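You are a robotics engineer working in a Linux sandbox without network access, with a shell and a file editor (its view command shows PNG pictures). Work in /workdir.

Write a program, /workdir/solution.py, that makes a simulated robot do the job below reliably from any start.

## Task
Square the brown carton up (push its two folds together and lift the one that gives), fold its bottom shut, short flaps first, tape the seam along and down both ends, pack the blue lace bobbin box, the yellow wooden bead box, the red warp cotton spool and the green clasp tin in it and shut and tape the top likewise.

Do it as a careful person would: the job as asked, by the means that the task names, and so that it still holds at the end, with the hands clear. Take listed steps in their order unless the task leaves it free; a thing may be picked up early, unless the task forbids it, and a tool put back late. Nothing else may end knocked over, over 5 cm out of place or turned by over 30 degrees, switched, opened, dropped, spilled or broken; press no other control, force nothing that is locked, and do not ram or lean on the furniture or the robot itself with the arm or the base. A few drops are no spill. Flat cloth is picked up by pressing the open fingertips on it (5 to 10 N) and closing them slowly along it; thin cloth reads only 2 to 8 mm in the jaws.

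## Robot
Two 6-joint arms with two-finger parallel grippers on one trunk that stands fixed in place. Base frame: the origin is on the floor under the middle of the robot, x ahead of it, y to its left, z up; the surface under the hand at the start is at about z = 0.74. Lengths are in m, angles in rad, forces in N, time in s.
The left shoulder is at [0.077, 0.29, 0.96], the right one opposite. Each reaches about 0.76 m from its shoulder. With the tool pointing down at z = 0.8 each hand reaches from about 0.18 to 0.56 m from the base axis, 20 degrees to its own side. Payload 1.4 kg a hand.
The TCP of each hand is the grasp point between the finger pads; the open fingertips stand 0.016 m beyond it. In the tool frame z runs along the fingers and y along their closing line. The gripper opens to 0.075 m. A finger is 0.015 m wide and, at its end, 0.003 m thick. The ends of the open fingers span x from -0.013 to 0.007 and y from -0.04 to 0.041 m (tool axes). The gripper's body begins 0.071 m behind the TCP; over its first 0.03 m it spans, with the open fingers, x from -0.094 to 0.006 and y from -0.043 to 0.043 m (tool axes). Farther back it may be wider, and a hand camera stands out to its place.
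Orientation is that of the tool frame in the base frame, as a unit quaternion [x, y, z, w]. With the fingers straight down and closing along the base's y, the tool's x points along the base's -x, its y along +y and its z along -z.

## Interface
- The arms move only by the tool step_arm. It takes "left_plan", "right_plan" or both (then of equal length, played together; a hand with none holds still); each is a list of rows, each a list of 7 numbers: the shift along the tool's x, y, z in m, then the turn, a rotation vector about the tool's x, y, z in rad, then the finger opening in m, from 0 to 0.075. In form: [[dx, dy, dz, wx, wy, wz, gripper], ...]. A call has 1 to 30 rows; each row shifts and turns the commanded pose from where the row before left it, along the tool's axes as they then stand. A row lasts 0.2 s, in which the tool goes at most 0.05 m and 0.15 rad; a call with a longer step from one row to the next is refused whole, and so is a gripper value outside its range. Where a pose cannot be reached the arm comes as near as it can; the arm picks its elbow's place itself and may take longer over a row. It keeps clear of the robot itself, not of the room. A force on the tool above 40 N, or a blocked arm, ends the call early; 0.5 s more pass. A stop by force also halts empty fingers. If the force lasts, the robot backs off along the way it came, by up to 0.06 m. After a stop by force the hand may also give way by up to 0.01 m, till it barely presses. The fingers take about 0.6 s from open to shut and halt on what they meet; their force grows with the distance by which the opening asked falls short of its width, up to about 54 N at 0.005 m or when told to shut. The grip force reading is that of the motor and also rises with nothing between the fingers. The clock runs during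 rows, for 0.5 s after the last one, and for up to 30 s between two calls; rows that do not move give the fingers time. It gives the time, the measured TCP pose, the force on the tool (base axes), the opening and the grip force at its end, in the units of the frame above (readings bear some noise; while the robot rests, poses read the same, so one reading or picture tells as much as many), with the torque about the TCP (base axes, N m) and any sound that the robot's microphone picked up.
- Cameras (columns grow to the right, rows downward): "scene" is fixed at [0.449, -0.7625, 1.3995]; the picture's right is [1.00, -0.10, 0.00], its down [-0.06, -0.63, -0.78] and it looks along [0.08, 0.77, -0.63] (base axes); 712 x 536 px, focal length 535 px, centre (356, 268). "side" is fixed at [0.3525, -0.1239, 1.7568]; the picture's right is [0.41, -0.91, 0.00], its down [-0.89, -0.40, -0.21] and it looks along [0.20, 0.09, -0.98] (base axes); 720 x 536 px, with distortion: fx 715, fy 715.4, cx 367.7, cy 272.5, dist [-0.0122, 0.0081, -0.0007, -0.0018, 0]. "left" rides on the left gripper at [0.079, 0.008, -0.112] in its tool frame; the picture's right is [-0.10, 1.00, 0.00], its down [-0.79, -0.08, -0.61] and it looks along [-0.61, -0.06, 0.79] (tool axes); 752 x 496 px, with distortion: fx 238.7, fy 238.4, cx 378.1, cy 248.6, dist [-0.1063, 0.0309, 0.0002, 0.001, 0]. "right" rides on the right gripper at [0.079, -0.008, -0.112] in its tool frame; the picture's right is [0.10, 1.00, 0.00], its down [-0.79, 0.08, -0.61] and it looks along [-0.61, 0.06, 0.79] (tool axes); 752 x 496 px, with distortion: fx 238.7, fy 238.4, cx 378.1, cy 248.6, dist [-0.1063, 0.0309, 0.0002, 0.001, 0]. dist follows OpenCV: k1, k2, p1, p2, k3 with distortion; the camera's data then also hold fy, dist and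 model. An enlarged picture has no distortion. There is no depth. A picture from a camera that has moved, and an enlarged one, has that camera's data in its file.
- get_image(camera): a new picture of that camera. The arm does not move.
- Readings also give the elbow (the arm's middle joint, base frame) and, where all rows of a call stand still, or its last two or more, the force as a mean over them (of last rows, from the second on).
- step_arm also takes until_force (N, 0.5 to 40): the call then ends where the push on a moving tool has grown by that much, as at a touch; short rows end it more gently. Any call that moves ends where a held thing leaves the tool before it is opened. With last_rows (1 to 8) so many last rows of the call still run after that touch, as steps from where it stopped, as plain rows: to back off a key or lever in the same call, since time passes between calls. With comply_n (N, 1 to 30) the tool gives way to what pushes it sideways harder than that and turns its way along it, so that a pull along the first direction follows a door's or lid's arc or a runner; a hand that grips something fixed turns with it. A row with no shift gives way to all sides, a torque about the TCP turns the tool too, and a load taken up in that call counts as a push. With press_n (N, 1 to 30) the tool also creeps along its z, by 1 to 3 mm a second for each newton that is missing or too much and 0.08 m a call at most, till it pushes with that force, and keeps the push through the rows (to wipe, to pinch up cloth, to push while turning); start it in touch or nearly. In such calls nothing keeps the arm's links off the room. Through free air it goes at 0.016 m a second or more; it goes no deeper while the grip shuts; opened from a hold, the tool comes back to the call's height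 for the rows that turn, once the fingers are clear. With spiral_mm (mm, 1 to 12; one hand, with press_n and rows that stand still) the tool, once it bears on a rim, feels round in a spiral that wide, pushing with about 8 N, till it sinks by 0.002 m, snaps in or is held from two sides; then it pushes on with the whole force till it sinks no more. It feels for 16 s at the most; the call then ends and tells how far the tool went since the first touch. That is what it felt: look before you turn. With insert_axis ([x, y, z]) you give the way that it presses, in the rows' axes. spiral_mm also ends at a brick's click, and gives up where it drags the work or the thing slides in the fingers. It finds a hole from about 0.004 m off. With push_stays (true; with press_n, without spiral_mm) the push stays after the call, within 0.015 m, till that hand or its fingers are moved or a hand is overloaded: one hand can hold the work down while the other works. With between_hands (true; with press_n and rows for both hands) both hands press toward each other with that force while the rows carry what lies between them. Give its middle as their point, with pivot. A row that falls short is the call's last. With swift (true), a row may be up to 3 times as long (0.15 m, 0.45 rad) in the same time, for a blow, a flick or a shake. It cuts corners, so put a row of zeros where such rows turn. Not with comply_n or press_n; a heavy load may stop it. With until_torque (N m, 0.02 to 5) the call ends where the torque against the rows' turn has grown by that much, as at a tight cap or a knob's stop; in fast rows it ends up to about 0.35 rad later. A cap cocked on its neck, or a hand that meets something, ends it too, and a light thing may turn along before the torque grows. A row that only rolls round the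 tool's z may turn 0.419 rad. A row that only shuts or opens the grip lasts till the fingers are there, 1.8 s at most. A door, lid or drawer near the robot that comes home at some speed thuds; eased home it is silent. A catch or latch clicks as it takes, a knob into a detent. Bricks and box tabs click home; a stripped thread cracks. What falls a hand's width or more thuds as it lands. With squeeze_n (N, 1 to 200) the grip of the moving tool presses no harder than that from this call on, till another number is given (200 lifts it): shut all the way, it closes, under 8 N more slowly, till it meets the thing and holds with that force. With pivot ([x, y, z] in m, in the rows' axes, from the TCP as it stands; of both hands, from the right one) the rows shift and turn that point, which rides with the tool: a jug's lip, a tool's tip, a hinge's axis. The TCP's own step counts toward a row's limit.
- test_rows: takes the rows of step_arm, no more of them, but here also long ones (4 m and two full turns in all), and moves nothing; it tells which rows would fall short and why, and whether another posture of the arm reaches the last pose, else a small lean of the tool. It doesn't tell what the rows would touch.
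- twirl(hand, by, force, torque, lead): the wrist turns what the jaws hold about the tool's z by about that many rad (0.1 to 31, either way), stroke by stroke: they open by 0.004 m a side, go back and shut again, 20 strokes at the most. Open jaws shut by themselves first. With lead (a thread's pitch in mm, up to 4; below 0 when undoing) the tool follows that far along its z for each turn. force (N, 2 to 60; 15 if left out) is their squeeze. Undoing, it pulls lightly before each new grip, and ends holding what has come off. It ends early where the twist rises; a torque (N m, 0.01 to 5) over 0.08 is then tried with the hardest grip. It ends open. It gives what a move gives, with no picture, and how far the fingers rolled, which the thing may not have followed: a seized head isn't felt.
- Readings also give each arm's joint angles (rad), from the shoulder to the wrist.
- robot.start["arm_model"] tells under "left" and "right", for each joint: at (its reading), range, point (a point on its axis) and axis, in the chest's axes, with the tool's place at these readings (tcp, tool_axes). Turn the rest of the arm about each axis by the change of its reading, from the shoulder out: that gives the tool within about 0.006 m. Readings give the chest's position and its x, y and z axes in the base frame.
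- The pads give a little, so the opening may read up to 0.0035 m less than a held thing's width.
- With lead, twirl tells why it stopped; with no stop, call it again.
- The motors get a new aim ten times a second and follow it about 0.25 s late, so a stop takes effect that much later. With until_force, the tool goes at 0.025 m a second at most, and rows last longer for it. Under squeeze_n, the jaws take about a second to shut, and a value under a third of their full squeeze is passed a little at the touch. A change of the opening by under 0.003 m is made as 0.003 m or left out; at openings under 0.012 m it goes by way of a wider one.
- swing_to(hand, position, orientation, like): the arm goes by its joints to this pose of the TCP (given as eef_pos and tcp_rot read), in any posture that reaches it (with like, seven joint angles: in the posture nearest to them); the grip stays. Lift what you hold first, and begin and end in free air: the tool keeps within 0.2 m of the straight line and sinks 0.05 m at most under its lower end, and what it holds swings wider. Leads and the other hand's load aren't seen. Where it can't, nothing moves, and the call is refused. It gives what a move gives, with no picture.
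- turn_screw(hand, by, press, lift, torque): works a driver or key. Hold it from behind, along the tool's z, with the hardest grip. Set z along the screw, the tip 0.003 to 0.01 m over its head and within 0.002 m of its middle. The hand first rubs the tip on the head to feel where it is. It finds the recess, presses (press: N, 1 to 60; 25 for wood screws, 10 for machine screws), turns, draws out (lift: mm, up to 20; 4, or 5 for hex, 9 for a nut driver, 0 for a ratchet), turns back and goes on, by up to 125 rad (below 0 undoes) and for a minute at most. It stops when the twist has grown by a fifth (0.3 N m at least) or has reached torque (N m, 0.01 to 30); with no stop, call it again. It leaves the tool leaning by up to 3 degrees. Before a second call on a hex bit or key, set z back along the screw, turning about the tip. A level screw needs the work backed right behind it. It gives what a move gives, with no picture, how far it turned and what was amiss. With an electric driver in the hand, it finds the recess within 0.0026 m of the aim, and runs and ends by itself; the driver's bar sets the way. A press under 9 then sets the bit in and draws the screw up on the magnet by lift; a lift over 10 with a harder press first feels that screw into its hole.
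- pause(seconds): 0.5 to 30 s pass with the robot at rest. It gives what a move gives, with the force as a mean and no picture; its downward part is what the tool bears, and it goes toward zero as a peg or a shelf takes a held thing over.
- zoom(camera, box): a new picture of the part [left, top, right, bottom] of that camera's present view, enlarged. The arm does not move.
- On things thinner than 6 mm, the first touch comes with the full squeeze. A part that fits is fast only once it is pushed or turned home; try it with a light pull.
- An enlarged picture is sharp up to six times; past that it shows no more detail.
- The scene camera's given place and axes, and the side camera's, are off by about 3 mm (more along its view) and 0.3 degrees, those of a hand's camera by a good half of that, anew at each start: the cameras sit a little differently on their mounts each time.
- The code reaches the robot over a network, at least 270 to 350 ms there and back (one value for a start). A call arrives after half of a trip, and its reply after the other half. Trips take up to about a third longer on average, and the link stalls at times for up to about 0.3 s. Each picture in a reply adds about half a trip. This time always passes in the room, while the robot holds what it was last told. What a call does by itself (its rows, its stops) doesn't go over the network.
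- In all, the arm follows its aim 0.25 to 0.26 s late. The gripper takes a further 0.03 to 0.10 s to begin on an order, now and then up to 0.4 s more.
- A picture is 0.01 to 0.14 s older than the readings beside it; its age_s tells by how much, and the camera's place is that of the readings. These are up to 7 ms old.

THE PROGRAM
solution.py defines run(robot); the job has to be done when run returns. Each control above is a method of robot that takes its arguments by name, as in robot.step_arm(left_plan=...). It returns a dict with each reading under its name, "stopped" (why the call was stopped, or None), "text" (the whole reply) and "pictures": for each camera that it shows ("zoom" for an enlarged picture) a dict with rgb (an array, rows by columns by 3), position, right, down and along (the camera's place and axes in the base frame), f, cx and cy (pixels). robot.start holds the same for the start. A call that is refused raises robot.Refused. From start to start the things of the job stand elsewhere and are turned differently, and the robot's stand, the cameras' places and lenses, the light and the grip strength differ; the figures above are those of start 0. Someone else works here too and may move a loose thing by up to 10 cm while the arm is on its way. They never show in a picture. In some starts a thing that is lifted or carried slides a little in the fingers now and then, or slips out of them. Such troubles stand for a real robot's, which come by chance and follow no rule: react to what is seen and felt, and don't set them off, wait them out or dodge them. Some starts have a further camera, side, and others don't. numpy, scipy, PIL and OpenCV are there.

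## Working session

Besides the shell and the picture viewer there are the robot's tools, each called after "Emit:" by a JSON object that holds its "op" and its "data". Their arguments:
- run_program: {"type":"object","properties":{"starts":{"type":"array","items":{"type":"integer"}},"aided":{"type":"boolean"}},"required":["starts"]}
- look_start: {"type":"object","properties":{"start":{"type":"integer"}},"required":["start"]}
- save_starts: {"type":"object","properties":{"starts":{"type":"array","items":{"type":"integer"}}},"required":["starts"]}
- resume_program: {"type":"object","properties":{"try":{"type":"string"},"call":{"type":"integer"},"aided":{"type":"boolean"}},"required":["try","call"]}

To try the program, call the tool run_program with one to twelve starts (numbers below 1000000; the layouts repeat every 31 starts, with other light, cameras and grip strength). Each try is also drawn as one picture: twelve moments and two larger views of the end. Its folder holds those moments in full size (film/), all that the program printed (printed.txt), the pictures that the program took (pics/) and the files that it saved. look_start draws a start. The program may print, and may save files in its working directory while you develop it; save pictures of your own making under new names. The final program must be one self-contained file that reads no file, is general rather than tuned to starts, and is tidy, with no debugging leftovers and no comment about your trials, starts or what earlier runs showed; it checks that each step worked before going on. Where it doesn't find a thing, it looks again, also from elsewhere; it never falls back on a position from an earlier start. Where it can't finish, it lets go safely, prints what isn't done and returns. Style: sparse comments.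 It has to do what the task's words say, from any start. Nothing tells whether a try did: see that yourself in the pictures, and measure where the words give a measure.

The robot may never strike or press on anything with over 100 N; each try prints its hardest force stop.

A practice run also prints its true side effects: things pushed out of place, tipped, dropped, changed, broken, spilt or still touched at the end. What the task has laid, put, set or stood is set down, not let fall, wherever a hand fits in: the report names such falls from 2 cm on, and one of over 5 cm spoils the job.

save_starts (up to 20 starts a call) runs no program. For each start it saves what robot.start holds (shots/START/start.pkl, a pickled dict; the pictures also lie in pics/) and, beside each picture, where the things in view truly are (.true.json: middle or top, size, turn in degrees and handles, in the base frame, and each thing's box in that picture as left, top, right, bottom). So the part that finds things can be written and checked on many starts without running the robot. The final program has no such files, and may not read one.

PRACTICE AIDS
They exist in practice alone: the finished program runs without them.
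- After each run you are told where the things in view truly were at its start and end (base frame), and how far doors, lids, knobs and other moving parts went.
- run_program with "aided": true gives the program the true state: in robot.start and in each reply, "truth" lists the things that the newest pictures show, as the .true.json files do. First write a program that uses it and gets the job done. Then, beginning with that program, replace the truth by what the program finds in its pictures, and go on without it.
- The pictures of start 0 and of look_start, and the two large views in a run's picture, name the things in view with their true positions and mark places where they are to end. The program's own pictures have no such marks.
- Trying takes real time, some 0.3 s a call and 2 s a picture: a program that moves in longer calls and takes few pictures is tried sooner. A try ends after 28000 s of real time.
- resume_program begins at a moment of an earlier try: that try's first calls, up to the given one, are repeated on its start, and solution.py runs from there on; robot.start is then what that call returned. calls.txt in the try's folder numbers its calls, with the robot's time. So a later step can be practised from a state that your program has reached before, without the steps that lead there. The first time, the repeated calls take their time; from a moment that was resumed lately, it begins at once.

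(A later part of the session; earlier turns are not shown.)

Emit:
{"op": "run_program", "data": {"starts": [124,125,126,127,128,129,130,137,143,144,146,151], "aided": false}}

```text
start 124: the program ran to its end; ended at 1204 s after 612 calls; force stops 0; side effects: none; picture: runs/087_start124/film.png
truly, at the start (base frame, m): brown carton middle [0.512, -0.134, 0.741], turned -60.0 degrees; blue lace bobbin box middle [0.439, 0.221, 0.754], turned -117.0 degrees; brown carton inside top [0.474, -0.157, 0.813], turned -60.0 degrees; yellow wooden bead box middle [0.544, 0.144, 0.758], turned -2.0 degrees; red warp cotton spool middle [0.566, 0.259, 0.761], turned 95.0 degrees; green clasp tin middle [0.684, -0.053, 0.757], turned -70.0 degrees; brown carton left bottom flap middle [0.426, -0.149, 0.747], turned to 0.0 degrees (shut 90.0, open 0.0); brown carton front bottom flap middle [0.439, -0.177, 0.741], turned to 0.0 degrees (shut 90.0, open 0.0); brown carton left wall middle [0.497, -0.108, 0.747], turned to 2.0 degrees (shut 90.0, open 0.0); brown carton left top flap middle [0.568, -0.067, 0.747], turned to 0.0 degrees (shut 90.0, open 0.0); brown carton back bottom flap middle [0.509, -0.298, 0.75], turned to 0.0 degrees (shut 90.0, open 0.0); brown carton front top flap middle [0.586, -0.091, 0.741], turned to 0.0 degrees (shut 90.0, open 0.0); brown carton right bottom flap middle [0.527, -0.322, 0.744], turned to -0.0 degrees (shut 90.0, open 0.0); brown carton back wall middle [0.583, -0.255, 0.75], turned to 178.0 degrees (shut 90.0, open 0.0); brown carton right wall middle [0.598, -0.281, 0.744], turned to 2.0 degrees (shut 90.0, open 0.0); door lever middle [0.189, 0.522, 1.021], turned to -0.0 degrees (shut 0.0, open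 40.0)
truly, at the end (base frame, m): brown carton middle [0.47, -0.107, 0.791], turned -44.0 degrees; brown carton back top flap middle [0.397, -0.186, 0.841], turned to 90.2 degrees (shut 90.0, open 0.0); brown carton right top flap middle [0.469, -0.206, 0.838], turned to 90.0 degrees (shut 90.0, open 0.0); brown carton back wall middle [0.372, -0.212, 0.791], turned to 90.8 degrees (shut 90.0, open 0.0); brown carton left top flap middle [0.374, -0.114, 0.838], turned to 90.0 degrees (shut 90.0, open 0.0); brown carton left wall middle [0.348, -0.089, 0.791], turned to 89.2 degrees (shut 90.0, open 0.0); brown carton front top flap middle [0.446, -0.133, 0.841], turned to 90.3 degrees (shut 90.0, open 0.0); brown carton right wall middle [0.495, -0.23, 0.791], turned to 89.2 degrees (shut 90.0, open 0.0); red tape gun middle [0.528, -0.527, 0.769], turned 9.0 degrees
truly, parts that move: brown carton left bottom flap turns from 90 (shut) to 0 (open) degrees: 0 at the start, 0 to 158.9 on the way, 89.8 at the end; brown carton front bottom flap turns from 90 (shut) to 0 (open) degrees: 0 at the start, 0 to 90.5 on the way, 90.1 at the end; brown carton left wall turns from 90 (shut) to 0 (open) degrees: 2 at the start, 2 to 135 on the way, 89.2 at the end; brown carton left top flap turns from 90 (shut) to 0 (open) degrees: 0 at the start, -89.1 to 141.2 on the way, 90 at the end; brown carton back bottom flap turns from 90 (shut) to 0 (open) degrees: 0 at the start, -30.3 to 90.4 on the way, 90 at the end; brown carton front top flap turns from 90 (shut) to 0 (open) degrees: 0 at the start, -3.1 to 90.3 on the way, 90.3 at the end; brown carton right bottom flap turns from 90 (shut) to 0 (open) degrees: -0 at the start, -0 to 162 on the way, 89.7 at the end; brown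 carton back wall turns from 90 (shut) to 0 (open) degrees: 178 at the start, 45 to 178 on the way, 90.8 at the end
Setback: the tape gun has slid in the fingers
Setback: the green clasp tin slipped from the fingers
The carton is packed and taped.

start 125: the program ran to its end; ended at 1295 s after 687 calls; force stops 0; side effects: none; picture: runs/087_start125/film.png
truly, at the start (base frame, m): blue lace bobbin box middle [0.447, 0.212, 0.754], turned 10.0 degrees; brown carton inside top [0.398, -0.108, 0.813], turned -100.0 degrees; yellow wooden bead box middle [0.624, 0.046, 0.758], turned -94.0 degrees; red warp cotton spool middle [0.374, 0.136, 0.761], turned -70.0 degrees; green clasp tin middle [0.532, 0.117, 0.757], turned 14.0 degrees; brown carton back bottom flap middle [0.332, -0.238, 0.75], turned to 0.0 degrees (shut 90.0, open 0.0); brown carton front bottom flap middle [0.358, -0.1, 0.741], turned to 0.0 degrees (shut 90.0, open 0.0); brown carton left bottom flap middle [0.366, -0.071, 0.747], turned to 0.0 degrees (shut 90.0, open 0.0); brown carton back wall middle [0.416, -0.253, 0.75], turned to 178.0 degrees (shut 90.0, open 0.0); brown carton right bottom flap middle [0.33, -0.268, 0.744], turned to -0.0 degrees (shut 90.0, open 0.0); brown carton left wall middle [0.447, -0.086, 0.747], turned to 2.0 degrees (shut 90.0, open 0.0); brown carton right wall middle [0.411, -0.283, 0.744], turned to 2.0 degrees (shut 90.0, open 0.0); brown carton back top flap middle [0.5, -0.269, 0.75], turned to 0.0 degrees (shut 90.0, open 0.0); brown carton front top flap middle [0.526, -0.131, 0.741], turned to 0.0 degrees (shut 90.0, open 0.0); brown carton left top flap middle [0.528, -0.101, 0.747], turned to 0.0 degrees (shut 90.0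, open 0.0); brown carton right top flap middle [0.492, -0.298, 0.744], turned to -0.0 degrees (shut 90.0, open 0.0)
truly, at the end (base frame, m): brown carton middle [0.474, -0.091, 0.791], turned -41.0 degrees; brown carton back top flap middle [0.406, -0.174, 0.841], turned to 90.2 degrees (shut 90.0, open 0.0); brown carton back wall middle [0.382, -0.201, 0.791], turned to 91.5 degrees (shut 90.0, open 0.0); brown carton right top flap middle [0.478, -0.19, 0.838], turned to 90.0 degrees (shut 90.0, open 0.0); brown carton left top flap middle [0.379, -0.102, 0.838], turned to 90.0 degrees (shut 90.0, open 0.0); brown carton left wall middle [0.352, -0.079, 0.791], turned to 88.5 degrees (shut 90.0, open 0.0); brown carton front top flap middle [0.451, -0.118, 0.841], turned to 90.3 degrees (shut 90.0, open 0.0); brown carton right wall middle [0.505, -0.213, 0.791], turned to 88.5 degrees (shut 90.0, open 0.0); red tape gun middle [0.523, -0.449, 0.769], turned 23.0 degrees
truly, parts that move: brown carton back bottom flap turns from 90 (shut) to 0 (open) degrees: 0 at the start, -30.5 to 90.5 on the way, 90 at the end; brown carton front bottom flap turns from 90 (shut) to 0 (open) degrees: 0 at the start, 0 to 90.5 on the way, 90 at the end; brown carton left bottom flap turns from 90 (shut) to 0 (open) degrees: 0 at the start, 0 to 159 on the way, 89.7 at the end; brown carton back wall turns from 90 (shut) to 0 (open) degrees: 178 at the start, 45 to 178 on the way, 91.5 at the end; brown carton right bottom flap turns from 90 (shut) to 0 (open) degrees: -0 at the start, -0 to 159.1 on the way, 89.7 at the end; brown carton left wall turns from 90 (shut) to 0 (open) degrees: 2 at the start, 2 to 135 on the way, 88.5 at the end; brown carton right wall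 turns from 90 (shut) to 0 (open) degrees: 2 at the start, 2 to 135 on the way, 88.5 at the end; brown carton back top flap turns from 90 (shut) to 0 (open) degrees: 0 at the start, 0 to 90.3 on the way, 90.2 at the end
Setback: the yellow wooden bead box slipped from the fingers
Setback: the carton has moved
Setback: the green clasp tin has moved
Setback: the carton has moved
Setback: a long flap stays up
The carton is packed and taped.

start 126: the program ran to its end; ended at 1331 s after 676 calls; force stops 0; side effects: none; picture: runs/087_start126/film.png
truly, at the start (base frame, m): blue lace bobbin box middle [0.315, 0.296, 0.754], turned 145.0 degrees; brown carton inside top [0.381, 0.003, 0.813], turned -127.0 degrees; yellow wooden bead box middle [0.545, 0.171, 0.758], turned -116.0 degrees; red warp cotton spool middle [0.425, 0.178, 0.761], turned 88.0 degrees; green clasp tin middle [0.479, 0.269, 0.757], turned -60.0 degrees; brown carton back bottom flap middle [0.265, -0.085, 0.75], turned to 0.0 degrees (shut 90.0, open 0.0); brown carton back wall middle [0.333, -0.136, 0.75], turned to 178.0 degrees (shut 90.0, open 0.0); brown carton back top flap middle [0.402, -0.187, 0.75], turned to 0.0 degrees (shut 90.0, open 0.0); brown carton front bottom flap middle [0.348, 0.027, 0.741], turned to 0.0 degrees (shut 90.0, open 0.0); brown carton right top flap middle [0.381, -0.209, 0.744], turned to -0.0 degrees (shut 90.0, open 0.0); brown carton left bottom flap middle [0.369, 0.049, 0.747], turned to 0.0 degrees (shut 90.0, open 0.0); brown carton left wall middle [0.434, 0.001, 0.747], turned to 2.0 degrees (shut 90.0, open 0.0); brown carton front top flap middle [0.485, -0.075, 0.741], turned to 0.0 degrees (shut 90.0, open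 0.0); brown carton left top flap middle [0.5, -0.048, 0.747], turned to 0.0 degrees (shut 90.0, open 0.0); red tape gun middle [0.451, -0.388, 0.769], turned 18.0 degrees; door lever middle [0.089, 0.622, 1.021], turned to -0.0 degrees (shut 0.0, open 40.0)
truly, at the end (base frame, m): brown carton middle [0.483, -0.088, 0.791], turned -48.0 degrees; brown carton back top flap middle [0.404, -0.162, 0.841], turned to 90.3 degrees (shut 90.0, open 0.0); brown carton left top flap middle [0.387, -0.087, 0.838], turned to 90.0 degrees (shut 90.0, open 0.0); brown carton right top flap middle [0.473, -0.187, 0.838], turned to 90.0 degrees (shut 90.0, open 0.0); brown carton back wall middle [0.377, -0.186, 0.791], turned to 91.3 degrees (shut 90.0, open 0.0); brown carton left wall middle [0.362, -0.061, 0.791], turned to 88.7 degrees (shut 90.0, open 0.0); brown carton front top flap middle [0.456, -0.112, 0.841], turned to 90.3 degrees (shut 90.0, open 0.0); brown carton right wall middle [0.498, -0.213, 0.791], turned to 88.7 degrees (shut 90.0, open 0.0); red tape gun middle [0.454, -0.39, 0.769], turned 19.0 degrees
truly, parts that move: brown carton back bottom flap turns from 90 (shut) to 0 (open) degrees: 0 at the start, -30.6 to 90.4 on the way, 90 at the end; brown carton back wall turns from 90 (shut) to 0 (open) degrees: 178 at the start, 45 to 178 on the way, 91.3 at the end; brown carton back top flap turns from 90 (shut) to 0 (open) degrees: 0 at the start, -1.4 to 90.4 on the way, 90.3 at the end; brown carton front bottom flap turns from 90 (shut) to 0 (open) degrees: 0 at the start, 0 to 90.5 on the way, 90 at the end; brown carton right top flap turns from 90 (shut) to 0 (open) degrees: -0 at the start, -87.5 to 142.3 on the way, 90 at the end; brown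 carton left bottom flap turns from 90 (shut) to 0 (open) degrees: 0 at the start, 0 to 159.8 on the way, 89.7 at the end; brown carton left wall turns from 90 (shut) to 0 (open) degrees: 2 at the start, 2 to 135 on the way, 88.7 at the end; brown carton front top flap turns from 90 (shut) to 0 (open) degrees: 0 at the start, -1.6 to 90.3 on the way, 90.3 at the end
Setback: a long flap stays up
Setback: the tape does not cover the seam and both ends
The carton is packed and taped.

start 127: the program ran to its end; ended at 1144 s after 570 calls; force stops 0; side effects: none; picture: runs/087_start127/film.png
truly, at the start (base frame, m): brown carton middle [0.487, -0.058, 0.741], turned -75.0 degrees; blue lace bobbin box middle [0.412, 0.129, 0.754], turned -137.0 degrees; brown carton inside top [0.444, -0.07, 0.813], turned -75.0 degrees; yellow wooden bead box middle [0.701, 0.039, 0.758], turned 40.0 degrees; red warp cotton spool middle [0.557, 0.111, 0.761], turned -31.0 degrees; green clasp tin middle [0.503, 0.245, 0.757], turned -32.0 degrees; brown carton left bottom flap middle [0.4, -0.05, 0.747], turned to 0.0 degrees (shut 90.0, open 0.0); brown carton front bottom flap middle [0.404, -0.08, 0.741], turned to 0.0 degrees (shut 90.0, open 0.0); brown carton left wall middle [0.479, -0.029, 0.747], turned to 2.0 degrees (shut 90.0, open 0.0); brown carton back bottom flap middle [0.441, -0.216, 0.75], turned to 0.0 degrees (shut 90.0, open 0.0); brown carton right bottom flap middle [0.452, -0.244, 0.744], turned to -0.0 degrees (shut 90.0, open 0.0); brown carton back wall middle [0.523, -0.193, 0.75], turned to 178.0 degrees (shut 90.0, open 0.0); brown carton left top flap middle [0.558, -0.008, 0.747], turned to 0.0 degrees (shut 90.0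, open 0.0); brown carton right wall middle [0.531, -0.223, 0.744], turned to 2.0 degrees (shut 90.0, open 0.0); brown carton front top flap middle [0.569, -0.036, 0.741], turned to 0.0 degrees (shut 90.0, open 0.0); brown carton back top flap middle [0.606, -0.171, 0.75], turned to 0.0 degrees (shut 90.0, open 0.0)
truly, at the end (base frame, m): brown carton middle [0.508, -0.175, 0.791], turned -83.0 degrees; blue lace bobbin box middle [0.477, -0.162, 0.76], turned -83.0 degrees; brown carton inside top [0.437, -0.184, 0.747], turned -83.0 degrees; yellow wooden bead box middle [0.556, 0.015, 0.758], turned 38.0 degrees; red warp cotton spool middle [0.557, 0.111, 0.761], turned -31.0 degrees; green clasp tin middle [0.503, 0.245, 0.757], turned -32.0 degrees; brown carton back top flap middle [0.366, -0.188, 0.877], turned to 1.2 degrees (shut 90.0, open 0.0); brown carton right top flap middle [0.451, -0.308, 0.863], turned to -46.0 degrees (shut 90.0, open 0.0); brown carton left top flap middle [0.422, -0.054, 0.861], turned to -48.7 degrees (shut 90.0, open 0.0); brown carton front top flap middle [0.509, -0.175, 0.877], turned to -1.2 degrees (shut 90.0, open 0.0); brown carton back wall middle [0.365, -0.188, 0.791], turned to 88.6 degrees (shut 90.0, open 0.0); brown carton right wall middle [0.448, -0.283, 0.791], turned to 91.4 degrees (shut 90.0, open 0.0); brown carton left wall middle [0.425, -0.081, 0.791], turned to 91.4 degrees (shut 90.0, open 0.0); brown carton right bottom flap middle [0.445, -0.247, 0.745], turned to 90.0 degrees (shut 90.0, open 0.0); brown carton back bottom flap middle [0.4, -0.184, 0.742], turned to 90.3 degrees (shut 90.0, open 0.0); brown carton front bottom flap middle [0.472, -0.179, 0.742], turned to 90.3 degrees (shut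 90.0, open 0.0)
truly, parts that move: brown carton left bottom flap turns from 90 (shut) to 0 (open) degrees: 0 at the start, 0 to 160.3 on the way, 90 at the end; brown carton front bottom flap turns from 90 (shut) to 0 (open) degrees: 0 at the start, 0 to 90.5 on the way, 90.3 at the end; brown carton left wall turns from 90 (shut) to 0 (open) degrees: 2 at the start, 2 to 135 on the way, 91.4 at the end; brown carton back bottom flap turns from 90 (shut) to 0 (open) degrees: 0 at the start, -30.3 to 90.6 on the way, 90.3 at the end; brown carton right bottom flap turns from 90 (shut) to 0 (open) degrees: -0 at the start, -0 to 160.2 on the way, 90 at the end; brown carton back wall turns from 90 (shut) to 0 (open) degrees: 178 at the start, 45 to 178 on the way, 88.6 at the end; brown carton left top flap turns from 90 (shut) to 0 (open) degrees: 0 at the start, -92.9 to 0 on the way, -48.7 at the end; brown carton right wall turns from 90 (shut) to 0 (open) degrees: 2 at the start, 2 to 135 on the way, 91.4 at the end
Setback: the yellow wooden bead box has moved
Setback: the yellow wooden bead box has moved
Setback: the yellow wooden bead box has moved
Setback: the yellow wooden bead box has moved
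Setback: the yellow wooden bead box has moved
Setback: the yellow wooden bead box has moved
Setback: the yellow wooden bead box has moved
Setback: the yellow wooden bead box has moved
Setback: the yellow wooden bead box has moved
Setback: the yellow wooden bead box has moved
Setback: the yellow wooden bead box has moved
Setback: the yellow wooden bead box has moved
Not done (the yellow wooden bead box has moved): pack the yellow wooden bead box; pack the red warp cotton spool; pack the green clasp tin; fold the top shut; tape the top; put the tape gun back

start 128: the program ran to its end; ended at 1061 s after 561 calls; force stops 0; side effects: none; picture: runs/087_start128/film.png
truly, at the start (base frame, m): blue lace bobbin box middle [0.637, 0.066, 0.754], turned 88.0 degrees; brown carton inside top [0.476, -0.124, 0.813], turned -101.0 degrees; yellow wooden bead box middle [0.656, 0.188, 0.758], turned 109.0 degrees; red warp cotton spool middle [0.438, 0.151, 0.761], turned -101.0 degrees; green clasp tin middle [0.554, 0.238, 0.757], turned -101.0 degrees; brown carton back bottom flap middle [0.41, -0.254, 0.75], turned to 0.0 degrees (shut 90.0, open 0.0); brown carton front bottom flap middle [0.436, -0.117, 0.741], turned to 0.0 degrees (shut 90.0, open 0.0); brown carton left bottom flap middle [0.445, -0.088, 0.747], turned to 0.0 degrees (shut 90.0, open 0.0); brown carton right bottom flap middle [0.407, -0.284, 0.744], turned to -0.0 degrees (shut 90.0, open 0.0); brown carton back wall middle [0.494, -0.27, 0.75], turned to 178.0 degrees (shut 90.0, open 0.0); brown carton left wall middle [0.526, -0.103, 0.747], turned to 2.0 degrees (shut 90.0, open 0.0); brown carton right wall middle [0.488, -0.3, 0.744], turned to 2.0 degrees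 (shut 90.0, open 0.0); brown carton back top flap middle [0.578, -0.286, 0.75], turned to 0.0 degrees (shut 90.0, open 0.0); brown carton left top flap middle [0.606, -0.119, 0.747], turned to 0.0 degrees (shut 90.0, open 0.0); brown carton front top flap middle [0.604, -0.149, 0.741], turned to 0.0 degrees (shut 90.0, open 0.0); brown carton right top flap middle [0.569, -0.315, 0.744], turned to -0.0 degrees (shut 90.0, open 0.0)
truly, at the end (base frame, m): brown carton middle [0.504, -0.075, 0.791], turned -36.0 degrees; brown carton back top flap middle [0.443, -0.164, 0.841], turned to 90.2 degrees (shut 90.0, open 0.0); brown carton left top flap middle [0.41, -0.094, 0.838], turned to 90.0 degrees (shut 90.0, open 0.0); brown carton back wall middle [0.422, -0.192, 0.791], turned to 91.5 degrees (shut 90.0, open 0.0); brown carton left wall middle [0.381, -0.073, 0.791], turned to 88.5 degrees (shut 90.0, open 0.0); brown carton right top flap middle [0.516, -0.174, 0.838], turned to 90.0 degrees (shut 90.0, open 0.0); brown carton front top flap middle [0.483, -0.104, 0.841], turned to 90.3 degrees (shut 90.0, open 0.0); brown carton right wall middle [0.545, -0.194, 0.791], turned to 88.5 degrees (shut 90.0, open 0.0); red tape gun middle [0.568, -0.492, 0.769], turned 10.0 degrees
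truly, parts that move: brown carton back bottom flap turns from 90 (shut) to 0 (open) degrees: 0 at the start, -27.6 to 90.4 on the way, 90 at the end; brown carton front bottom flap turns from 90 (shut) to 0 (open) degrees: 0 at the start, 0 to 90.5 on the way, 90 at the end; brown carton left bottom flap turns from 90 (shut) to 0 (open) degrees: 0 at the start, 0 to 158.3 on the way, 89.7 at the end; brown carton right bottom flap turns from 90 (shut) to 0 (open) degrees: -0 at the start, -0 to 160.6 on the way, 89.7 at the end; brown carton back wall turns from 90 (shut) to 0 (open) degrees: 178 at the start, 45 to 178 on the way, 91.5 at the end; brown carton left wall turns from 90 (shut) to 0 (open) degrees: 2 at the start, 2 to 135 on the way, 88.5 at the end; brown carton right wall turns from 90 (shut) to 0 (open) degrees: 2 at the start, 2 to 135 on the way, 88.5 at the end; brown carton back top flap turns from 90 (shut) to 0 (open) degrees: 0 at the start, 0 to 90.3 on the way, 90.2 at the end
The carton is packed and taped.

start 129: the program ran to its end; ended at 1322 s after 704 calls; force stops 0; side effects: none; picture: runs/087_start129/film.png
truly, at the start (base frame, m): brown carton middle [0.454, -0.101, 0.741], turned -107.0 degrees; blue lace bobbin box middle [0.41, 0.165, 0.754], turned 71.0 degrees; brown carton inside top [0.411, -0.088, 0.813], turned -107.0 degrees; yellow wooden bead box middle [0.639, -0.003, 0.758], turned 157.0 degrees; red warp cotton spool middle [0.552, 0.099, 0.761], turned 39.0 degrees; green clasp tin middle [0.538, 0.205, 0.757], turned 111.0 degrees; brown carton back bottom flap middle [0.331, -0.21, 0.75], turned to 0.0 degrees (shut 90.0, open 0.0); brown carton front bottom flap middle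 [0.372, -0.076, 0.741], turned to 0.0 degrees (shut 90.0, open 0.0); brown carton back wall middle [0.413, -0.235, 0.75], turned to 178.0 degrees (shut 90.0, open 0.0); brown carton left bottom flap middle [0.384, -0.049, 0.747], turned to 0.0 degrees (shut 90.0, open 0.0); brown carton left wall middle [0.463, -0.073, 0.747], turned to 2.0 degrees (shut 90.0, open 0.0); brown carton back top flap middle [0.494, -0.26, 0.75], turned to 0.0 degrees (shut 90.0, open 0.0); brown carton front top flap middle [0.535, -0.126, 0.741], turned to 0.0 degrees (shut 90.0, open 0.0); brown carton left top flap middle [0.541, -0.097, 0.747], turned to 0.0 degrees (shut 90.0, open 0.0); door lever middle [0.189, 0.472, 1.021], turned to -0.0 degrees (shut 0.0, open 40.0)
truly, at the end (base frame, m): brown carton middle [0.468, -0.095, 0.791], turned -43.0 degrees; brown carton back top flap middle [0.395, -0.175, 0.841], turned to 90.2 degrees (shut 90.0, open 0.0); brown carton right top flap middle [0.467, -0.193, 0.838], turned to 90.0 degrees (shut 90.0, open 0.0); brown carton back wall middle [0.371, -0.2, 0.791], turned to 90.9 degrees (shut 90.0, open 0.0); brown carton left top flap middle [0.372, -0.102, 0.838], turned to 90.0 degrees (shut 90.0, open 0.0); brown carton front top flap middle [0.444, -0.121, 0.841], turned to 90.3 degrees (shut 90.0, open 0.0); brown carton right wall middle [0.493, -0.218, 0.791], turned to 89.1 degrees (shut 90.0, open 0.0); brown carton left wall middle [0.346, -0.078, 0.791], turned to 89.1 degrees (shut 90.0, open 0.0); red tape gun middle [0.549, -0.526, 0.769], turned 31.0 degrees; door lever middle [0.189, 0.472, 1.021], turned to -0.0 degrees (shut 0.0, open 40.0)
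truly, parts that move: brown carton back bottom flap turns from 90 (shut) to 0 (open) degrees: 0 at the start, -30.3 to 90.4 on the way, 90 at the end; brown carton front bottom flap turns from 90 (shut) to 0 (open) degrees: 0 at the start, 0 to 90.5 on the way, 90 at the end; brown carton back wall turns from 90 (shut) to 0 (open) degrees: 178 at the start, 45 to 178 on the way, 90.9 at the end; brown carton left bottom flap turns from 90 (shut) to 0 (open) degrees: 0 at the start, 0 to 157.5 on the way, 89.7 at the end; brown carton left wall turns from 90 (shut) to 0 (open) degrees: 2 at the start, 2 to 135 on the way, 89.1 at the end; brown carton back top flap turns from 90 (shut) to 0 (open) degrees: 0 at the start, -1.7 to 90.3 on the way, 90.2 at the end; brown carton front top flap turns from 90 (shut) to 0 (open) degrees: 0 at the start, -3.7 to 90.3 on the way, 90.3 at the end; brown carton left top flap turns from 90 (shut) to 0 (open) degrees: 0 at the start, -90.5 to 141.2 on the way, 90 at the end
Setback: the yellow wooden bead box slipped from the fingers
Setback: the yellow wooden bead box slipped from the fingers
Setback: the fingers missed the green clasp tin
Setback: the green clasp tin has moved
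Setback: the gun has moved
The carton is packed and taped.

start 130: the program ran to its end; ended at 1195 s after 599 calls; force stops 0; side effects: none; picture: runs/087_start130/film.png
truly, at the start (base frame, m): brown carton middle [0.445, -0.05, 0.741], turned -90.0 degrees; blue lace bobbin box middle [0.372, 0.214, 0.754], turned 80.0 degrees; brown carton inside top [0.4, -0.05, 0.813], turned -90.0 degrees; yellow wooden bead box middle [0.634, 0.239, 0.758], turned 33.0 degrees; red warp cotton spool middle [0.583, 0.091, 0.761], turned 24.0 degrees; green clasp tin middle [0.465, 0.113, 0.757], turned -9.0 degrees; brown carton front bottom flap middle [0.36, -0.05, 0.741], turned to 0.0 degrees (shut 90.0, open 0.0); brown carton left bottom flap middle [0.363, -0.02, 0.747], turned to 0.0 degrees (shut 90.0, open 0.0); brown carton back bottom flap middle [0.359, -0.19, 0.75], turned to 0.0 degrees (shut 90.0, open 0.0); brown carton right bottom flap middle [0.363, -0.22, 0.744], turned to -0.0 degrees (shut 90.0, open 0.0); brown carton left wall middle [0.445, -0.02, 0.747], turned to 2.0 degrees (shut 90.0, open 0.0); brown carton back wall middle [0.445, -0.19, 0.75], turned to 178.0 degrees (shut 90.0, open 0.0); brown carton right wall middle [0.445, -0.22, 0.744], turned to 2.0 degrees (shut 90.0, open 0.0); brown carton left top flap middle [0.527, -0.02, 0.747], turned to 0.0 degrees (shut 90.0, open 0.0); brown carton front top flap middle [0.53, -0.05, 0.741], turned to 0.0 degrees (shut 90.0, open 0.0); brown carton back top flap middle [0.53, -0.19, 0.75], turned to 0.0 degrees (shut 90.0, open 0.0)
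truly, at the end (base frame, m): brown carton middle [0.47, -0.094, 0.791], turned -40.0 degrees; brown carton back top flap middle [0.402, -0.178, 0.841], turned to 90.2 degrees (shut 90.0, open 0.0); brown carton back wall middle [0.379, -0.206, 0.791], turned to 91.1 degrees (shut 90.0, open 0.0); brown carton right top flap middle [0.475, -0.193, 0.838], turned to 90.0 degrees (shut 90.0, open 0.0); brown carton left top flap middle [0.374, -0.107, 0.838], turned to 90.0 degrees (shut 90.0, open 0.0); brown carton left wall middle [0.347, -0.085, 0.791], turned to 88.9 degrees (shut 90.0, open 0.0); brown carton front top flap middle [0.447, -0.122, 0.841], turned to 90.3 degrees (shut 90.0, open 0.0); brown carton right wall middle [0.502, -0.215, 0.791], turned to 88.9 degrees (shut 90.0, open 0.0); red tape gun middle [0.463, -0.437, 0.769], turned 11.0 degrees
truly, parts that move: brown carton front bottom flap turns from 90 (shut) to 0 (open) degrees: 0 at the start, 0 to 90.5 on the way, 90 at the end; brown carton left bottom flap turns from 90 (shut) to 0 (open) degrees: 0 at the start, 0 to 160.5 on the way, 89.8 at the end; brown carton back bottom flap turns from 90 (shut) to 0 (open) degrees: 0 at the start, -30.9 to 90.4 on the way, 90 at the end; brown carton right bottom flap turns from 90 (shut) to 0 (open) degrees: -0 at the start, -0 to 159.9 on the way, 89.7 at the end; brown carton left wall turns from 90 (shut) to 0 (open) degrees: 2 at the start, 2 to 135 on the way, 88.9 at the end; brown carton back wall turns from 90 (shut) to 0 (open) degrees: 178 at the start, 45 to 178 on the way, 91.1 at the end; brown carton right wall turns from 90 (shut) to 0 (open) degrees: 2 at the start, 2 to 135 on the way, 88.9 at the end; brown carton left top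 flap turns from 90 (shut) to 0 (open) degrees: 0 at the start, -91.6 to 141.2 on the way, 90 at the end
Setback: the blue lace bobbin box slipped from the fingers
Setback: the carton has moved
The carton is packed and taped.

start 137: the program ran to its end; ended at 1141 s after 605 calls; force stops 0; side effects: none; picture: runs/087_start137/film.png
truly, at the start (base frame, m): blue lace bobbin box middle [0.739, 0.235, 0.754], turned -136.0 degrees; brown carton inside top [0.44, -0.012, 0.813], turned -96.0 degrees; yellow wooden bead box middle [0.546, 0.379, 0.758], turned 141.0 degrees; red warp cotton spool middle [0.361, 0.244, 0.761], turned 152.0 degrees; green clasp tin middle [0.569, 0.167, 0.757], turned -127.0 degrees; brown carton front bottom flap middle [0.399, -0.008, 0.741], turned to 0.0 degrees (shut 90.0, open 0.0); brown carton left bottom flap middle [0.406, 0.022, 0.747], turned to 0.0 degrees (shut 90.0, open 0.0); brown carton back bottom flap middle [0.385, -0.147, 0.75], turned to 0.0 degrees (shut 90.0, open 0.0); brown carton right bottom flap middle [0.386, -0.177, 0.744], turned to -0.0 degrees (shut 90.0, open 0.0); brown carton left wall middle [0.487, 0.014, 0.747], turned to 2.0 degrees (shut 90.0, open 0.0); brown carton back wall middle [0.47, -0.155, 0.75], turned to 178.0 degrees (shut 90.0, open 0.0); brown carton right wall middle [0.467, -0.185, 0.744], turned to 2.0 degrees (shut 90.0, open 0.0); brown carton left top flap middle [0.569, 0.006, 0.747], turned to 0.0 degrees (shut 90.0, open 0.0); brown carton front top flap middle [0.569, -0.025, 0.741], turned to 0.0 degrees (shut 90.0, open 0.0); brown carton back top flap middle [0.555, -0.164, 0.75], turned to 0.0 degrees (shut 90.0, open 0.0); brown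 carton right top flap middle [0.549, -0.193, 0.744], turned to -0.0 degrees (shut 90.0, open 0.0)
truly, at the end (base frame, m): brown carton middle [0.473, -0.09, 0.791], turned -43.0 degrees; brown carton back top flap middle [0.401, -0.17, 0.841], turned to 90.2 degrees (shut 90.0, open 0.0); brown carton back wall middle [0.377, -0.196, 0.791], turned to 91.1 degrees (shut 90.0, open 0.0); brown carton right top flap middle [0.473, -0.188, 0.838], turned to 90.0 degrees (shut 90.0, open 0.0); brown carton left top flap middle [0.377, -0.097, 0.838], turned to 90.0 degrees (shut 90.0, open 0.0); brown carton left wall middle [0.351, -0.074, 0.791], turned to 88.9 degrees (shut 90.0, open 0.0); brown carton front top flap middle [0.449, -0.115, 0.841], turned to 90.3 degrees (shut 90.0, open 0.0); brown carton right wall middle [0.499, -0.212, 0.791], turned to 88.9 degrees (shut 90.0, open 0.0); red tape gun middle [0.526, -0.425, 0.769], turned -8.0 degrees
truly, parts that move: brown carton front bottom flap turns from 90 (shut) to 0 (open) degrees: 0 at the start, 0 to 90.5 on the way, 90 at the end; brown carton left bottom flap turns from 90 (shut) to 0 (open) degrees: 0 at the start, 0 to 158.3 on the way, 89.7 at the end; brown carton back bottom flap turns from 90 (shut) to 0 (open) degrees: 0 at the start, -30.6 to 90.4 on the way, 90 at the end; brown carton right bottom flap turns from 90 (shut) to 0 (open) degrees: -0 at the start, -0 to 160.2 on the way, 89.7 at the end; brown carton left wall turns from 90 (shut) to 0 (open) degrees: 2 at the start, 2 to 135 on the way, 88.9 at the end; brown carton back wall turns from 90 (shut) to 0 (open) degrees: 178 at the start, 45 to 178 on the way, 91.1 at the end; brown carton right wall turns from 90 (shut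) to 0 (open) degrees: 2 at the start, 2 to 135 on the way, 88.9 at the end; brown carton left top flap turns from 90 (shut) to 0 (open) degrees: 0 at the start, -103.6 to 141.2 on the way, 90 at the end
Setback: the blue lace bobbin box slipped from the fingers
Setback: the carton has moved
The carton is packed and taped.

start 143: the program ran to its end; ended at 1276 s after 668 calls; force stops 0; side effects: none; picture: runs/087_start143/film.png
truly, at the start (base frame, m): brown carton middle [0.374, -0.228, 0.741], turned -153.0 degrees; blue lace bobbin box middle [0.618, 0.063, 0.754], turned 108.0 degrees; brown carton inside top [0.354, -0.188, 0.813], turned -153.0 degrees; yellow wooden bead box middle [0.571, -0.07, 0.758], turned -60.0 degrees; red warp cotton spool middle [0.338, -0.002, 0.761], turned -71.0 degrees; green clasp tin middle [0.481, 0.022, 0.757], turned -154.0 degrees; brown carton back wall middle [0.249, -0.291, 0.75], turned to 178.0 degrees (shut 90.0, open 0.0); door middle [0.369, 0.652, 0.999], turned to 0.0 degrees (shut 0.0, open 100.0); brown carton back bottom flap middle [0.211, -0.215, 0.75], turned to 0.0 degrees (shut 90.0, open 0.0); brown carton back top flap middle [0.288, -0.367, 0.75], turned to 0.0 degrees (shut 90.0, open 0.0); brown carton left wall middle [0.401, -0.215, 0.747], turned to 2.0 degrees (shut 90.0, open 0.0); brown carton front bottom flap middle [0.336, -0.152, 0.741], turned to 0.0 degrees (shut 90.0, open 0.0); brown carton right bottom flap middle [0.186, -0.231, 0.744], turned to -0.0 degrees (shut 90.0, open 0.0); brown carton left bottom flap middle [0.364, -0.141, 0.747], turned to 0.0 degrees (shut 90.0, open 0.0); door lever middle [0.573, 0.448, 1.021], turned to -0.0 degrees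 (shut 0.0, open 40.0); brown carton front top flap middle [0.413, -0.305, 0.741], turned to 0.0 degrees (shut 90.0, open 0.0)
truly, at the end (base frame, m): brown carton middle [0.464, -0.108, 0.791], turned -38.0 degrees; brown carton back top flap middle [0.4, -0.195, 0.841], turned to 90.2 degrees (shut 90.0, open 0.0); brown carton back wall middle [0.378, -0.223, 0.791], turned to 91.2 degrees (shut 90.0, open 0.0); brown carton right top flap middle [0.473, -0.207, 0.838], turned to 90.0 degrees (shut 90.0, open 0.0); brown carton left top flap middle [0.369, -0.124, 0.838], turned to 90.0 degrees (shut 90.0, open 0.0); brown carton front top flap middle [0.442, -0.136, 0.841], turned to 90.3 degrees (shut 90.0, open 0.0); brown carton left wall middle [0.341, -0.103, 0.791], turned to 88.8 degrees (shut 90.0, open 0.0); brown carton right wall middle [0.501, -0.228, 0.791], turned to 88.8 degrees (shut 90.0, open 0.0); carton leaflet middle [0.528, -0.531, 0.873], turned -130.0 degrees; red tape gun middle [0.102, -0.542, 0.769], turned -13.0 degrees
truly, parts that move: brown carton back wall turns from 90 (shut) to 0 (open) degrees: 178 at the start, 45 to 178 on the way, 91.2 at the end; door turns from 0 (shut) to 100 (open) degrees: 0 at the start, 0 to 0 on the way, 0 at the end; brown carton back bottom flap turns from 90 (shut) to 0 (open) degrees: 0 at the start, -29.3 to 90.4 on the way, 90 at the end; brown carton back top flap turns from 90 (shut) to 0 (open) degrees: 0 at the start, -0.3 to 90.3 on the way, 90.2 at the end; brown carton left wall turns from 90 (shut) to 0 (open) degrees: 2 at the start, 2 to 135 on the way, 88.8 at the end; brown carton front bottom flap turns from 90 (shut) to 0 (open) degrees: 0 at the start, 0 to 90.5 on the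 way, 90 at the end; brown carton right bottom flap turns from 90 (shut) to 0 (open) degrees: -0 at the start, -0 to 160.3 on the way, 89.7 at the end; brown carton left bottom flap turns from 90 (shut) to 0 (open) degrees: 0 at the start, 0 to 157.9 on the way, 89.7 at the end
Setback: the gun has moved
Setback: the gun slipped from the fingers
The carton is packed and taped.

start 144: the program ran to its end; ended at 1292 s after 659 calls; force stops 0; side effects: none; picture: runs/087_start144/film.png
truly, at the start (base frame, m): brown carton middle [0.438, -0.077, 0.741], turned -51.0 degrees; blue lace bobbin box middle [0.393, 0.217, 0.754], turned -151.0 degrees; brown carton inside top [0.404, -0.105, 0.813], turned -51.0 degrees; yellow wooden bead box middle [0.583, 0.239, 0.758], turned -93.0 degrees; red warp cotton spool middle [0.603, 0.126, 0.761], turned -28.0 degrees; green clasp tin middle [0.451, 0.121, 0.757], turned 43.0 degrees; brown carton left bottom flap middle [0.356, -0.105, 0.747], turned to 0.0 degrees (shut 90.0, open 0.0); brown carton front bottom flap middle [0.372, -0.13, 0.741], turned to 0.0 degrees (shut 90.0, open 0.0); brown carton left wall middle [0.42, -0.053, 0.747], turned to 2.0 degrees (shut 90.0, open 0.0); brown carton left top flap middle [0.484, -0.002, 0.747], turned to 0.0 degrees (shut 90.0, open 0.0); brown carton front top flap middle [0.505, -0.024, 0.741], turned to 0.0 degrees (shut 90.0, open 0.0); brown carton back bottom flap middle [0.459, -0.24, 0.75], turned to 0.0 degrees (shut 90.0, open 0.0); brown carton back wall middle [0.526, -0.186, 0.75], turned to 178.0 degrees (shut 90.0, open 0.0); brown carton right bottom flap middle [0.481, -0.261, 0.744], turned to -0.0 degrees (shut 90.0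, open 0.0); brown carton back top flap middle [0.593, -0.133, 0.75], turned to 0.0 degrees (shut 90.0, open 0.0)
truly, at the end (base frame, m): brown carton middle [0.48, -0.1, 0.791], turned -42.0 degrees; brown carton back top flap middle [0.409, -0.182, 0.841], turned to 90.2 degrees (shut 90.0, open 0.0); brown carton back wall middle [0.385, -0.208, 0.791], turned to 90.9 degrees (shut 90.0, open 0.0); brown carton right top flap middle [0.481, -0.199, 0.838], turned to 90.0 degrees (shut 90.0, open 0.0); brown carton left top flap middle [0.384, -0.109, 0.838], turned to 90.0 degrees (shut 90.0, open 0.0); brown carton left wall middle [0.357, -0.086, 0.791], turned to 89.1 degrees (shut 90.0, open 0.0); brown carton front top flap middle [0.456, -0.127, 0.841], turned to 90.3 degrees (shut 90.0, open 0.0); brown carton right wall middle [0.508, -0.222, 0.791], turned to 89.1 degrees (shut 90.0, open 0.0); red tape gun middle [0.511, -0.489, 0.769], turned -9.0 degrees
truly, parts that move: brown carton left bottom flap turns from 90 (shut) to 0 (open) degrees: 0 at the start, 0 to 159.9 on the way, 89.7 at the end; brown carton front bottom flap turns from 90 (shut) to 0 (open) degrees: 0 at the start, 0 to 90.5 on the way, 90.1 at the end; brown carton left wall turns from 90 (shut) to 0 (open) degrees: 2 at the start, 2 to 135 on the way, 89.1 at the end; brown carton left top flap turns from 90 (shut) to 0 (open) degrees: 0 at the start, -91.3 to 136.2 on the way, 90 at the end; brown carton front top flap turns from 90 (shut) to 0 (open) degrees: 0 at the start, -1.3 to 90.3 on the way, 90.3 at the end; brown carton back bottom flap turns from 90 (shut) to 0 (open) degrees: 0 at the start, -30.6 to 90.4 on the way, 90 at the end; brown carton back wall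 turns from 90 (shut) to 0 (open) degrees: 178 at the start, 45 to 178 on the way, 90.9 at the end; brown carton right bottom flap turns from 90 (shut) to 0 (open) degrees: -0 at the start, -0 to 158.9 on the way, 89.7 at the end
Setback: the fingers missed the blue lace bobbin box
Setback: the blue lace bobbin box has moved
Setback: the tape gun has slid in the fingers
Setback: the gun slipped from the fingers
The carton is packed and taped.

start 146: the program ran to its end; ended at 1319 s after 657 calls; force stops 0; side effects: none; picture: runs/087_start146/film.png
truly, at the start (base frame, m): brown carton middle [0.387, -0.086, 0.741], turned -81.0 degrees; blue lace bobbin box middle [0.359, 0.193, 0.754], turned 101.0 degrees; brown carton inside top [0.343, -0.092, 0.813], turned -81.0 degrees; yellow wooden bead box middle [0.384, 0.344, 0.758], turned 86.0 degrees; red warp cotton spool middle [0.496, 0.13, 0.761], turned -48.0 degrees; green clasp tin middle [0.596, 0.299, 0.757], turned 81.0 degrees; brown carton front bottom flap middle [0.303, -0.099, 0.741], turned to 0.0 degrees (shut 90.0, open 0.0); brown carton left bottom flap middle [0.302, -0.068, 0.747], turned to 0.0 degrees (shut 90.0, open 0.0); brown carton left wall middle [0.383, -0.056, 0.747], turned to 2.0 degrees (shut 90.0, open 0.0); brown carton back bottom flap middle [0.324, -0.237, 0.75], turned to 0.0 degrees (shut 90.0, open 0.0); brown carton back wall middle [0.409, -0.224, 0.75], turned to 178.0 degrees (shut 90.0, open 0.0); brown carton right bottom flap middle [0.332, -0.266, 0.744], turned to -0.0 degrees (shut 90.0, open 0.0); brown carton right wall middle [0.413, -0.254, 0.744], turned to 2.0 degrees (shut 90.0, open 0.0); brown carton left top flap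 middle [0.464, -0.043, 0.747], turned to 0.0 degrees (shut 90.0, open 0.0); brown carton front top flap middle [0.472, -0.072, 0.741], turned to 0.0 degrees (shut 90.0, open 0.0); brown carton back top flap middle [0.493, -0.211, 0.75], turned to 0.0 degrees (shut 90.0, open 0.0)
truly, at the end (base frame, m): brown carton middle [0.477, -0.107, 0.791], turned -43.0 degrees; brown carton back top flap middle [0.406, -0.187, 0.841], turned to 90.2 degrees (shut 90.0, open 0.0); brown carton back wall middle [0.381, -0.213, 0.791], turned to 91.3 degrees (shut 90.0, open 0.0); brown carton right top flap middle [0.477, -0.206, 0.838], turned to 90.0 degrees (shut 90.0, open 0.0); brown carton left top flap middle [0.382, -0.114, 0.838], turned to 90.0 degrees (shut 90.0, open 0.0); brown carton left wall middle [0.355, -0.09, 0.791], turned to 88.7 degrees (shut 90.0, open 0.0); brown carton front top flap middle [0.453, -0.133, 0.841], turned to 90.3 degrees (shut 90.0, open 0.0); brown carton right wall middle [0.503, -0.23, 0.791], turned to 88.7 degrees (shut 90.0, open 0.0); red tape gun middle [0.469, -0.448, 0.769], turned 14.0 degrees; carton leaflet middle [0.736, -0.073, 0.873], turned -78.0 degrees
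truly, parts that move: brown carton front bottom flap turns from 90 (shut) to 0 (open) degrees: 0 at the start, 0 to 90.5 on the way, 90.1 at the end; brown carton left bottom flap turns from 90 (shut) to 0 (open) degrees: 0 at the start, -0.1 to 159.8 on the way, 89.7 at the end; brown carton left wall turns from 90 (shut) to 0 (open) degrees: 2 at the start, 2 to 135 on the way, 88.7 at the end; brown carton back bottom flap turns from 90 (shut) to 0 (open) degrees: 0 at the start, -29.7 to 90.5 on the way, 90 at the end; brown carton back wall turns from 90 (shut) to 0 (open) degrees: 178 at the start, 45 to 178 on the way, 91.3 at the end; brown carton right bottom flap turns from 90 (shut) to 0 (open) degrees: -0 at the start, -0 to 162.1 on the way, 89.7 at the end; brown carton right wall turns from 90 (shut) to 0 (open) degrees: 2 at the start, 2 to 135 on the way, 88.7 at the end; brown carton left top flap turns from 90 (shut) to 0 (open) degrees: 0 at the start, -91.5 to 141.2 on the way, 90 at the end
Setback: a short flap stays up
Setback: the fingers missed the yellow wooden bead box
Setback: the yellow wooden bead box has moved
Setback: the carton has moved
The carton is packed and taped.

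start 151: the program ran to its end; ended at 1230 s after 632 calls; force stops 0; side effects: none; picture: runs/087_start151/film.png
truly, at the start (base frame, m): blue lace bobbin box middle [0.439, 0.243, 0.754], turned -130.0 degrees; brown carton inside top [0.425, 0.058, 0.813], turned -93.0 degrees; yellow wooden bead box middle [0.662, 0.261, 0.758], turned -20.0 degrees; red warp cotton spool middle [0.544, 0.256, 0.761], turned 105.0 degrees; green clasp tin middle [0.721, 0.126, 0.757], turned -51.0 degrees; brown carton back bottom flap middle [0.376, -0.08, 0.75], turned to 0.0 degrees (shut 90.0, open 0.0); brown carton right bottom flap middle [0.378, -0.11, 0.744], turned to -0.0 degrees (shut 90.0, open 0.0); brown carton back wall middle [0.462, -0.084, 0.75], turned to 178.0 degrees (shut 90.0, open 0.0); brown carton right wall middle [0.46, -0.115, 0.744], turned to 2.0 degrees (shut 90.0, open 0.0); brown carton front bottom flap middle [0.384, 0.06, 0.741], turned to 0.0 degrees (shut 90.0, open 0.0); brown carton left bottom flap middle [0.389, 0.09, 0.747], turned to 0.0 degrees (shut 90.0, open 0.0); brown carton back top flap middle [0.547, -0.089, 0.75], turned to 0.0 degrees (shut 90.0, open 0.0); brown carton right top flap middle [0.542, -0.119, 0.744], turned to -0.0 degrees (shut 90.0, open 0.0); brown carton left wall middle [0.471, 0.085, 0.747], turned to 2.0 degrees (shut 90.0, open 0.0); brown carton front top flap middle [0.554, 0.051, 0.741], turned to 0.0 degrees (shut 90.0, open 0.0); brown carton left top flap middle [0.553, 0.081, 0.747], turned to 0.0 degrees (shut 90.0, open 0.0)
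truly, at the end (base frame, m): brown carton middle [0.507, -0.067, 0.791], turned -37.0 degrees; brown carton back top flap middle [0.445, -0.154, 0.841], turned to 90.2 degrees (shut 90.0, open 0.0); brown carton left top flap middle [0.413, -0.084, 0.838], turned to 90.0 degrees (shut 90.0, open 0.0); brown carton back wall middle [0.423, -0.183, 0.791], turned to 91.4 degrees (shut 90.0, open 0.0); brown carton left wall middle [0.384, -0.063, 0.791], turned to 88.6 degrees (shut 90.0, open 0.0); brown carton front top flap middle [0.486, -0.095, 0.841], turned to 90.3 degrees (shut 90.0, open 0.0); brown carton right top flap middle [0.518, -0.165, 0.838], turned to 90.0 degrees (shut 90.0, open 0.0); brown carton right wall middle [0.546, -0.186, 0.791], turned to 88.6 degrees (shut 90.0, open 0.0); red tape gun middle [0.621, -0.372, 0.769], turned 23.0 degrees
truly, parts that move: brown carton back bottom flap turns from 90 (shut) to 0 (open) degrees: 0 at the start, -30.5 to 90.5 on the way, 90 at the end; brown carton right bottom flap turns from 90 (shut) to 0 (open) degrees: -0 at the start, -0 to 159.4 on the way, 89.7 at the end; brown carton back wall turns from 90 (shut) to 0 (open) degrees: 178 at the start, 45 to 178 on the way, 91.4 at the end; brown carton right wall turns from 90 (shut) to 0 (open) degrees: 2 at the start, 2 to 135 on the way, 88.6 at the end; brown carton front bottom flap turns from 90 (shut) to 0 (open) degrees: 0 at the start, 0 to 90.5 on the way, 90 at the end; brown carton left bottom flap turns from 90 (shut) to 0 (open) degrees: 0 at the start, 0 to 159.5 on the way, 89.7 at the end; brown carton back top flap turns from 90 (shut) to 0 (open) degrees: 0 at the start, -0.3 to 90.3 on the way, 90.2 at the end; brown carton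 right top flap turns from 90 (shut) to 0 (open) degrees: -0 at the start, -91.9 to 142.4 on the way, 90 at the end
Setback: a long flap stays up
The carton is packed and taped.
```

```bash
cd /workdir; ls runs/087_start127 runs/087_start127/film; ls runs/087_start127/pics | wc -l; tail -60 runs/087_start127/calls.txt | cut -c1-220
```

```text
runs/087_start127:
calls.txt
film
film.png
pics
printed.txt
solution.py

runs/087_start127/film:
00_0s.png
01_111s.png
02_211s.png
03_401s.png
04_495s.png
05_609s.png
06_779s.png
07_851s.png
08_927s.png
09_1002s.png
10_1074s.png
11_1144s.png
536
511 1032.0 s step_arm
512 1033.7 s step_arm
513 1034.7 s swing_to
514 1037.2 s step_arm
515 1037.5 s get_image
516 1038.0 s get_image
517 1038.6 s get_image
518 1039.2 s get_image
519 1051.9 s step_arm
520 1055.9 s step_arm
521 1056.3 s get_image
522 1059.3 s step_arm
523 1059.7 s get_image
524 1060.2 s get_image
525 1060.8 s get_image
526 1061.4 s get_image
527 1063.7 s step_arm
528 1065.4 s step_arm
529 1066.5 s swing_to
530 1067.5 s step_arm
531 1069.2 s step_arm
532 1070.3 s swing_to
533 1072.6 s step_arm
534 1072.9 s get_image
535 1073.4 s get_image
536 1074.0 s get_image
537 1074.5 s get_image
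538 1088.6 s step_arm
539 1092.8 s step_arm
540 1093.1 s get_image
541 1096.2 s step_arm
542 1096.6 s get_image
543 1097.1 s get_image
544 1097.7 s get_image
545 1098.2 s get_image
546 1100.5 s step_arm
547 1102.2 s step_arm
548 1103.3 s swing_to
549 1104.3 s step_arm
550 1106.0 s step_arm
551 1107.1 s swing_to
552 1109.5 s step_arm
553 1109.8 s get_image
554 1110.3 s get_image
555 1110.9 s get_image
556 1111.5 s get_image
557 1125.2 s step_arm
558 1129.1 s step_arm
559 1129.5 s get_image
560 1132.5 s step_arm
561 1132.8 s get_image
562 1133.4 s get_image
563 1133.9 s get_image
564 1134.4 s get_image
565 1136.8 s step_arm
566 1138.4 s step_arm
567 1139.5 s swing_to
568 1140.6 s step_arm
569 1142.4 s step_arm
570 1143.4 s swing_to
```

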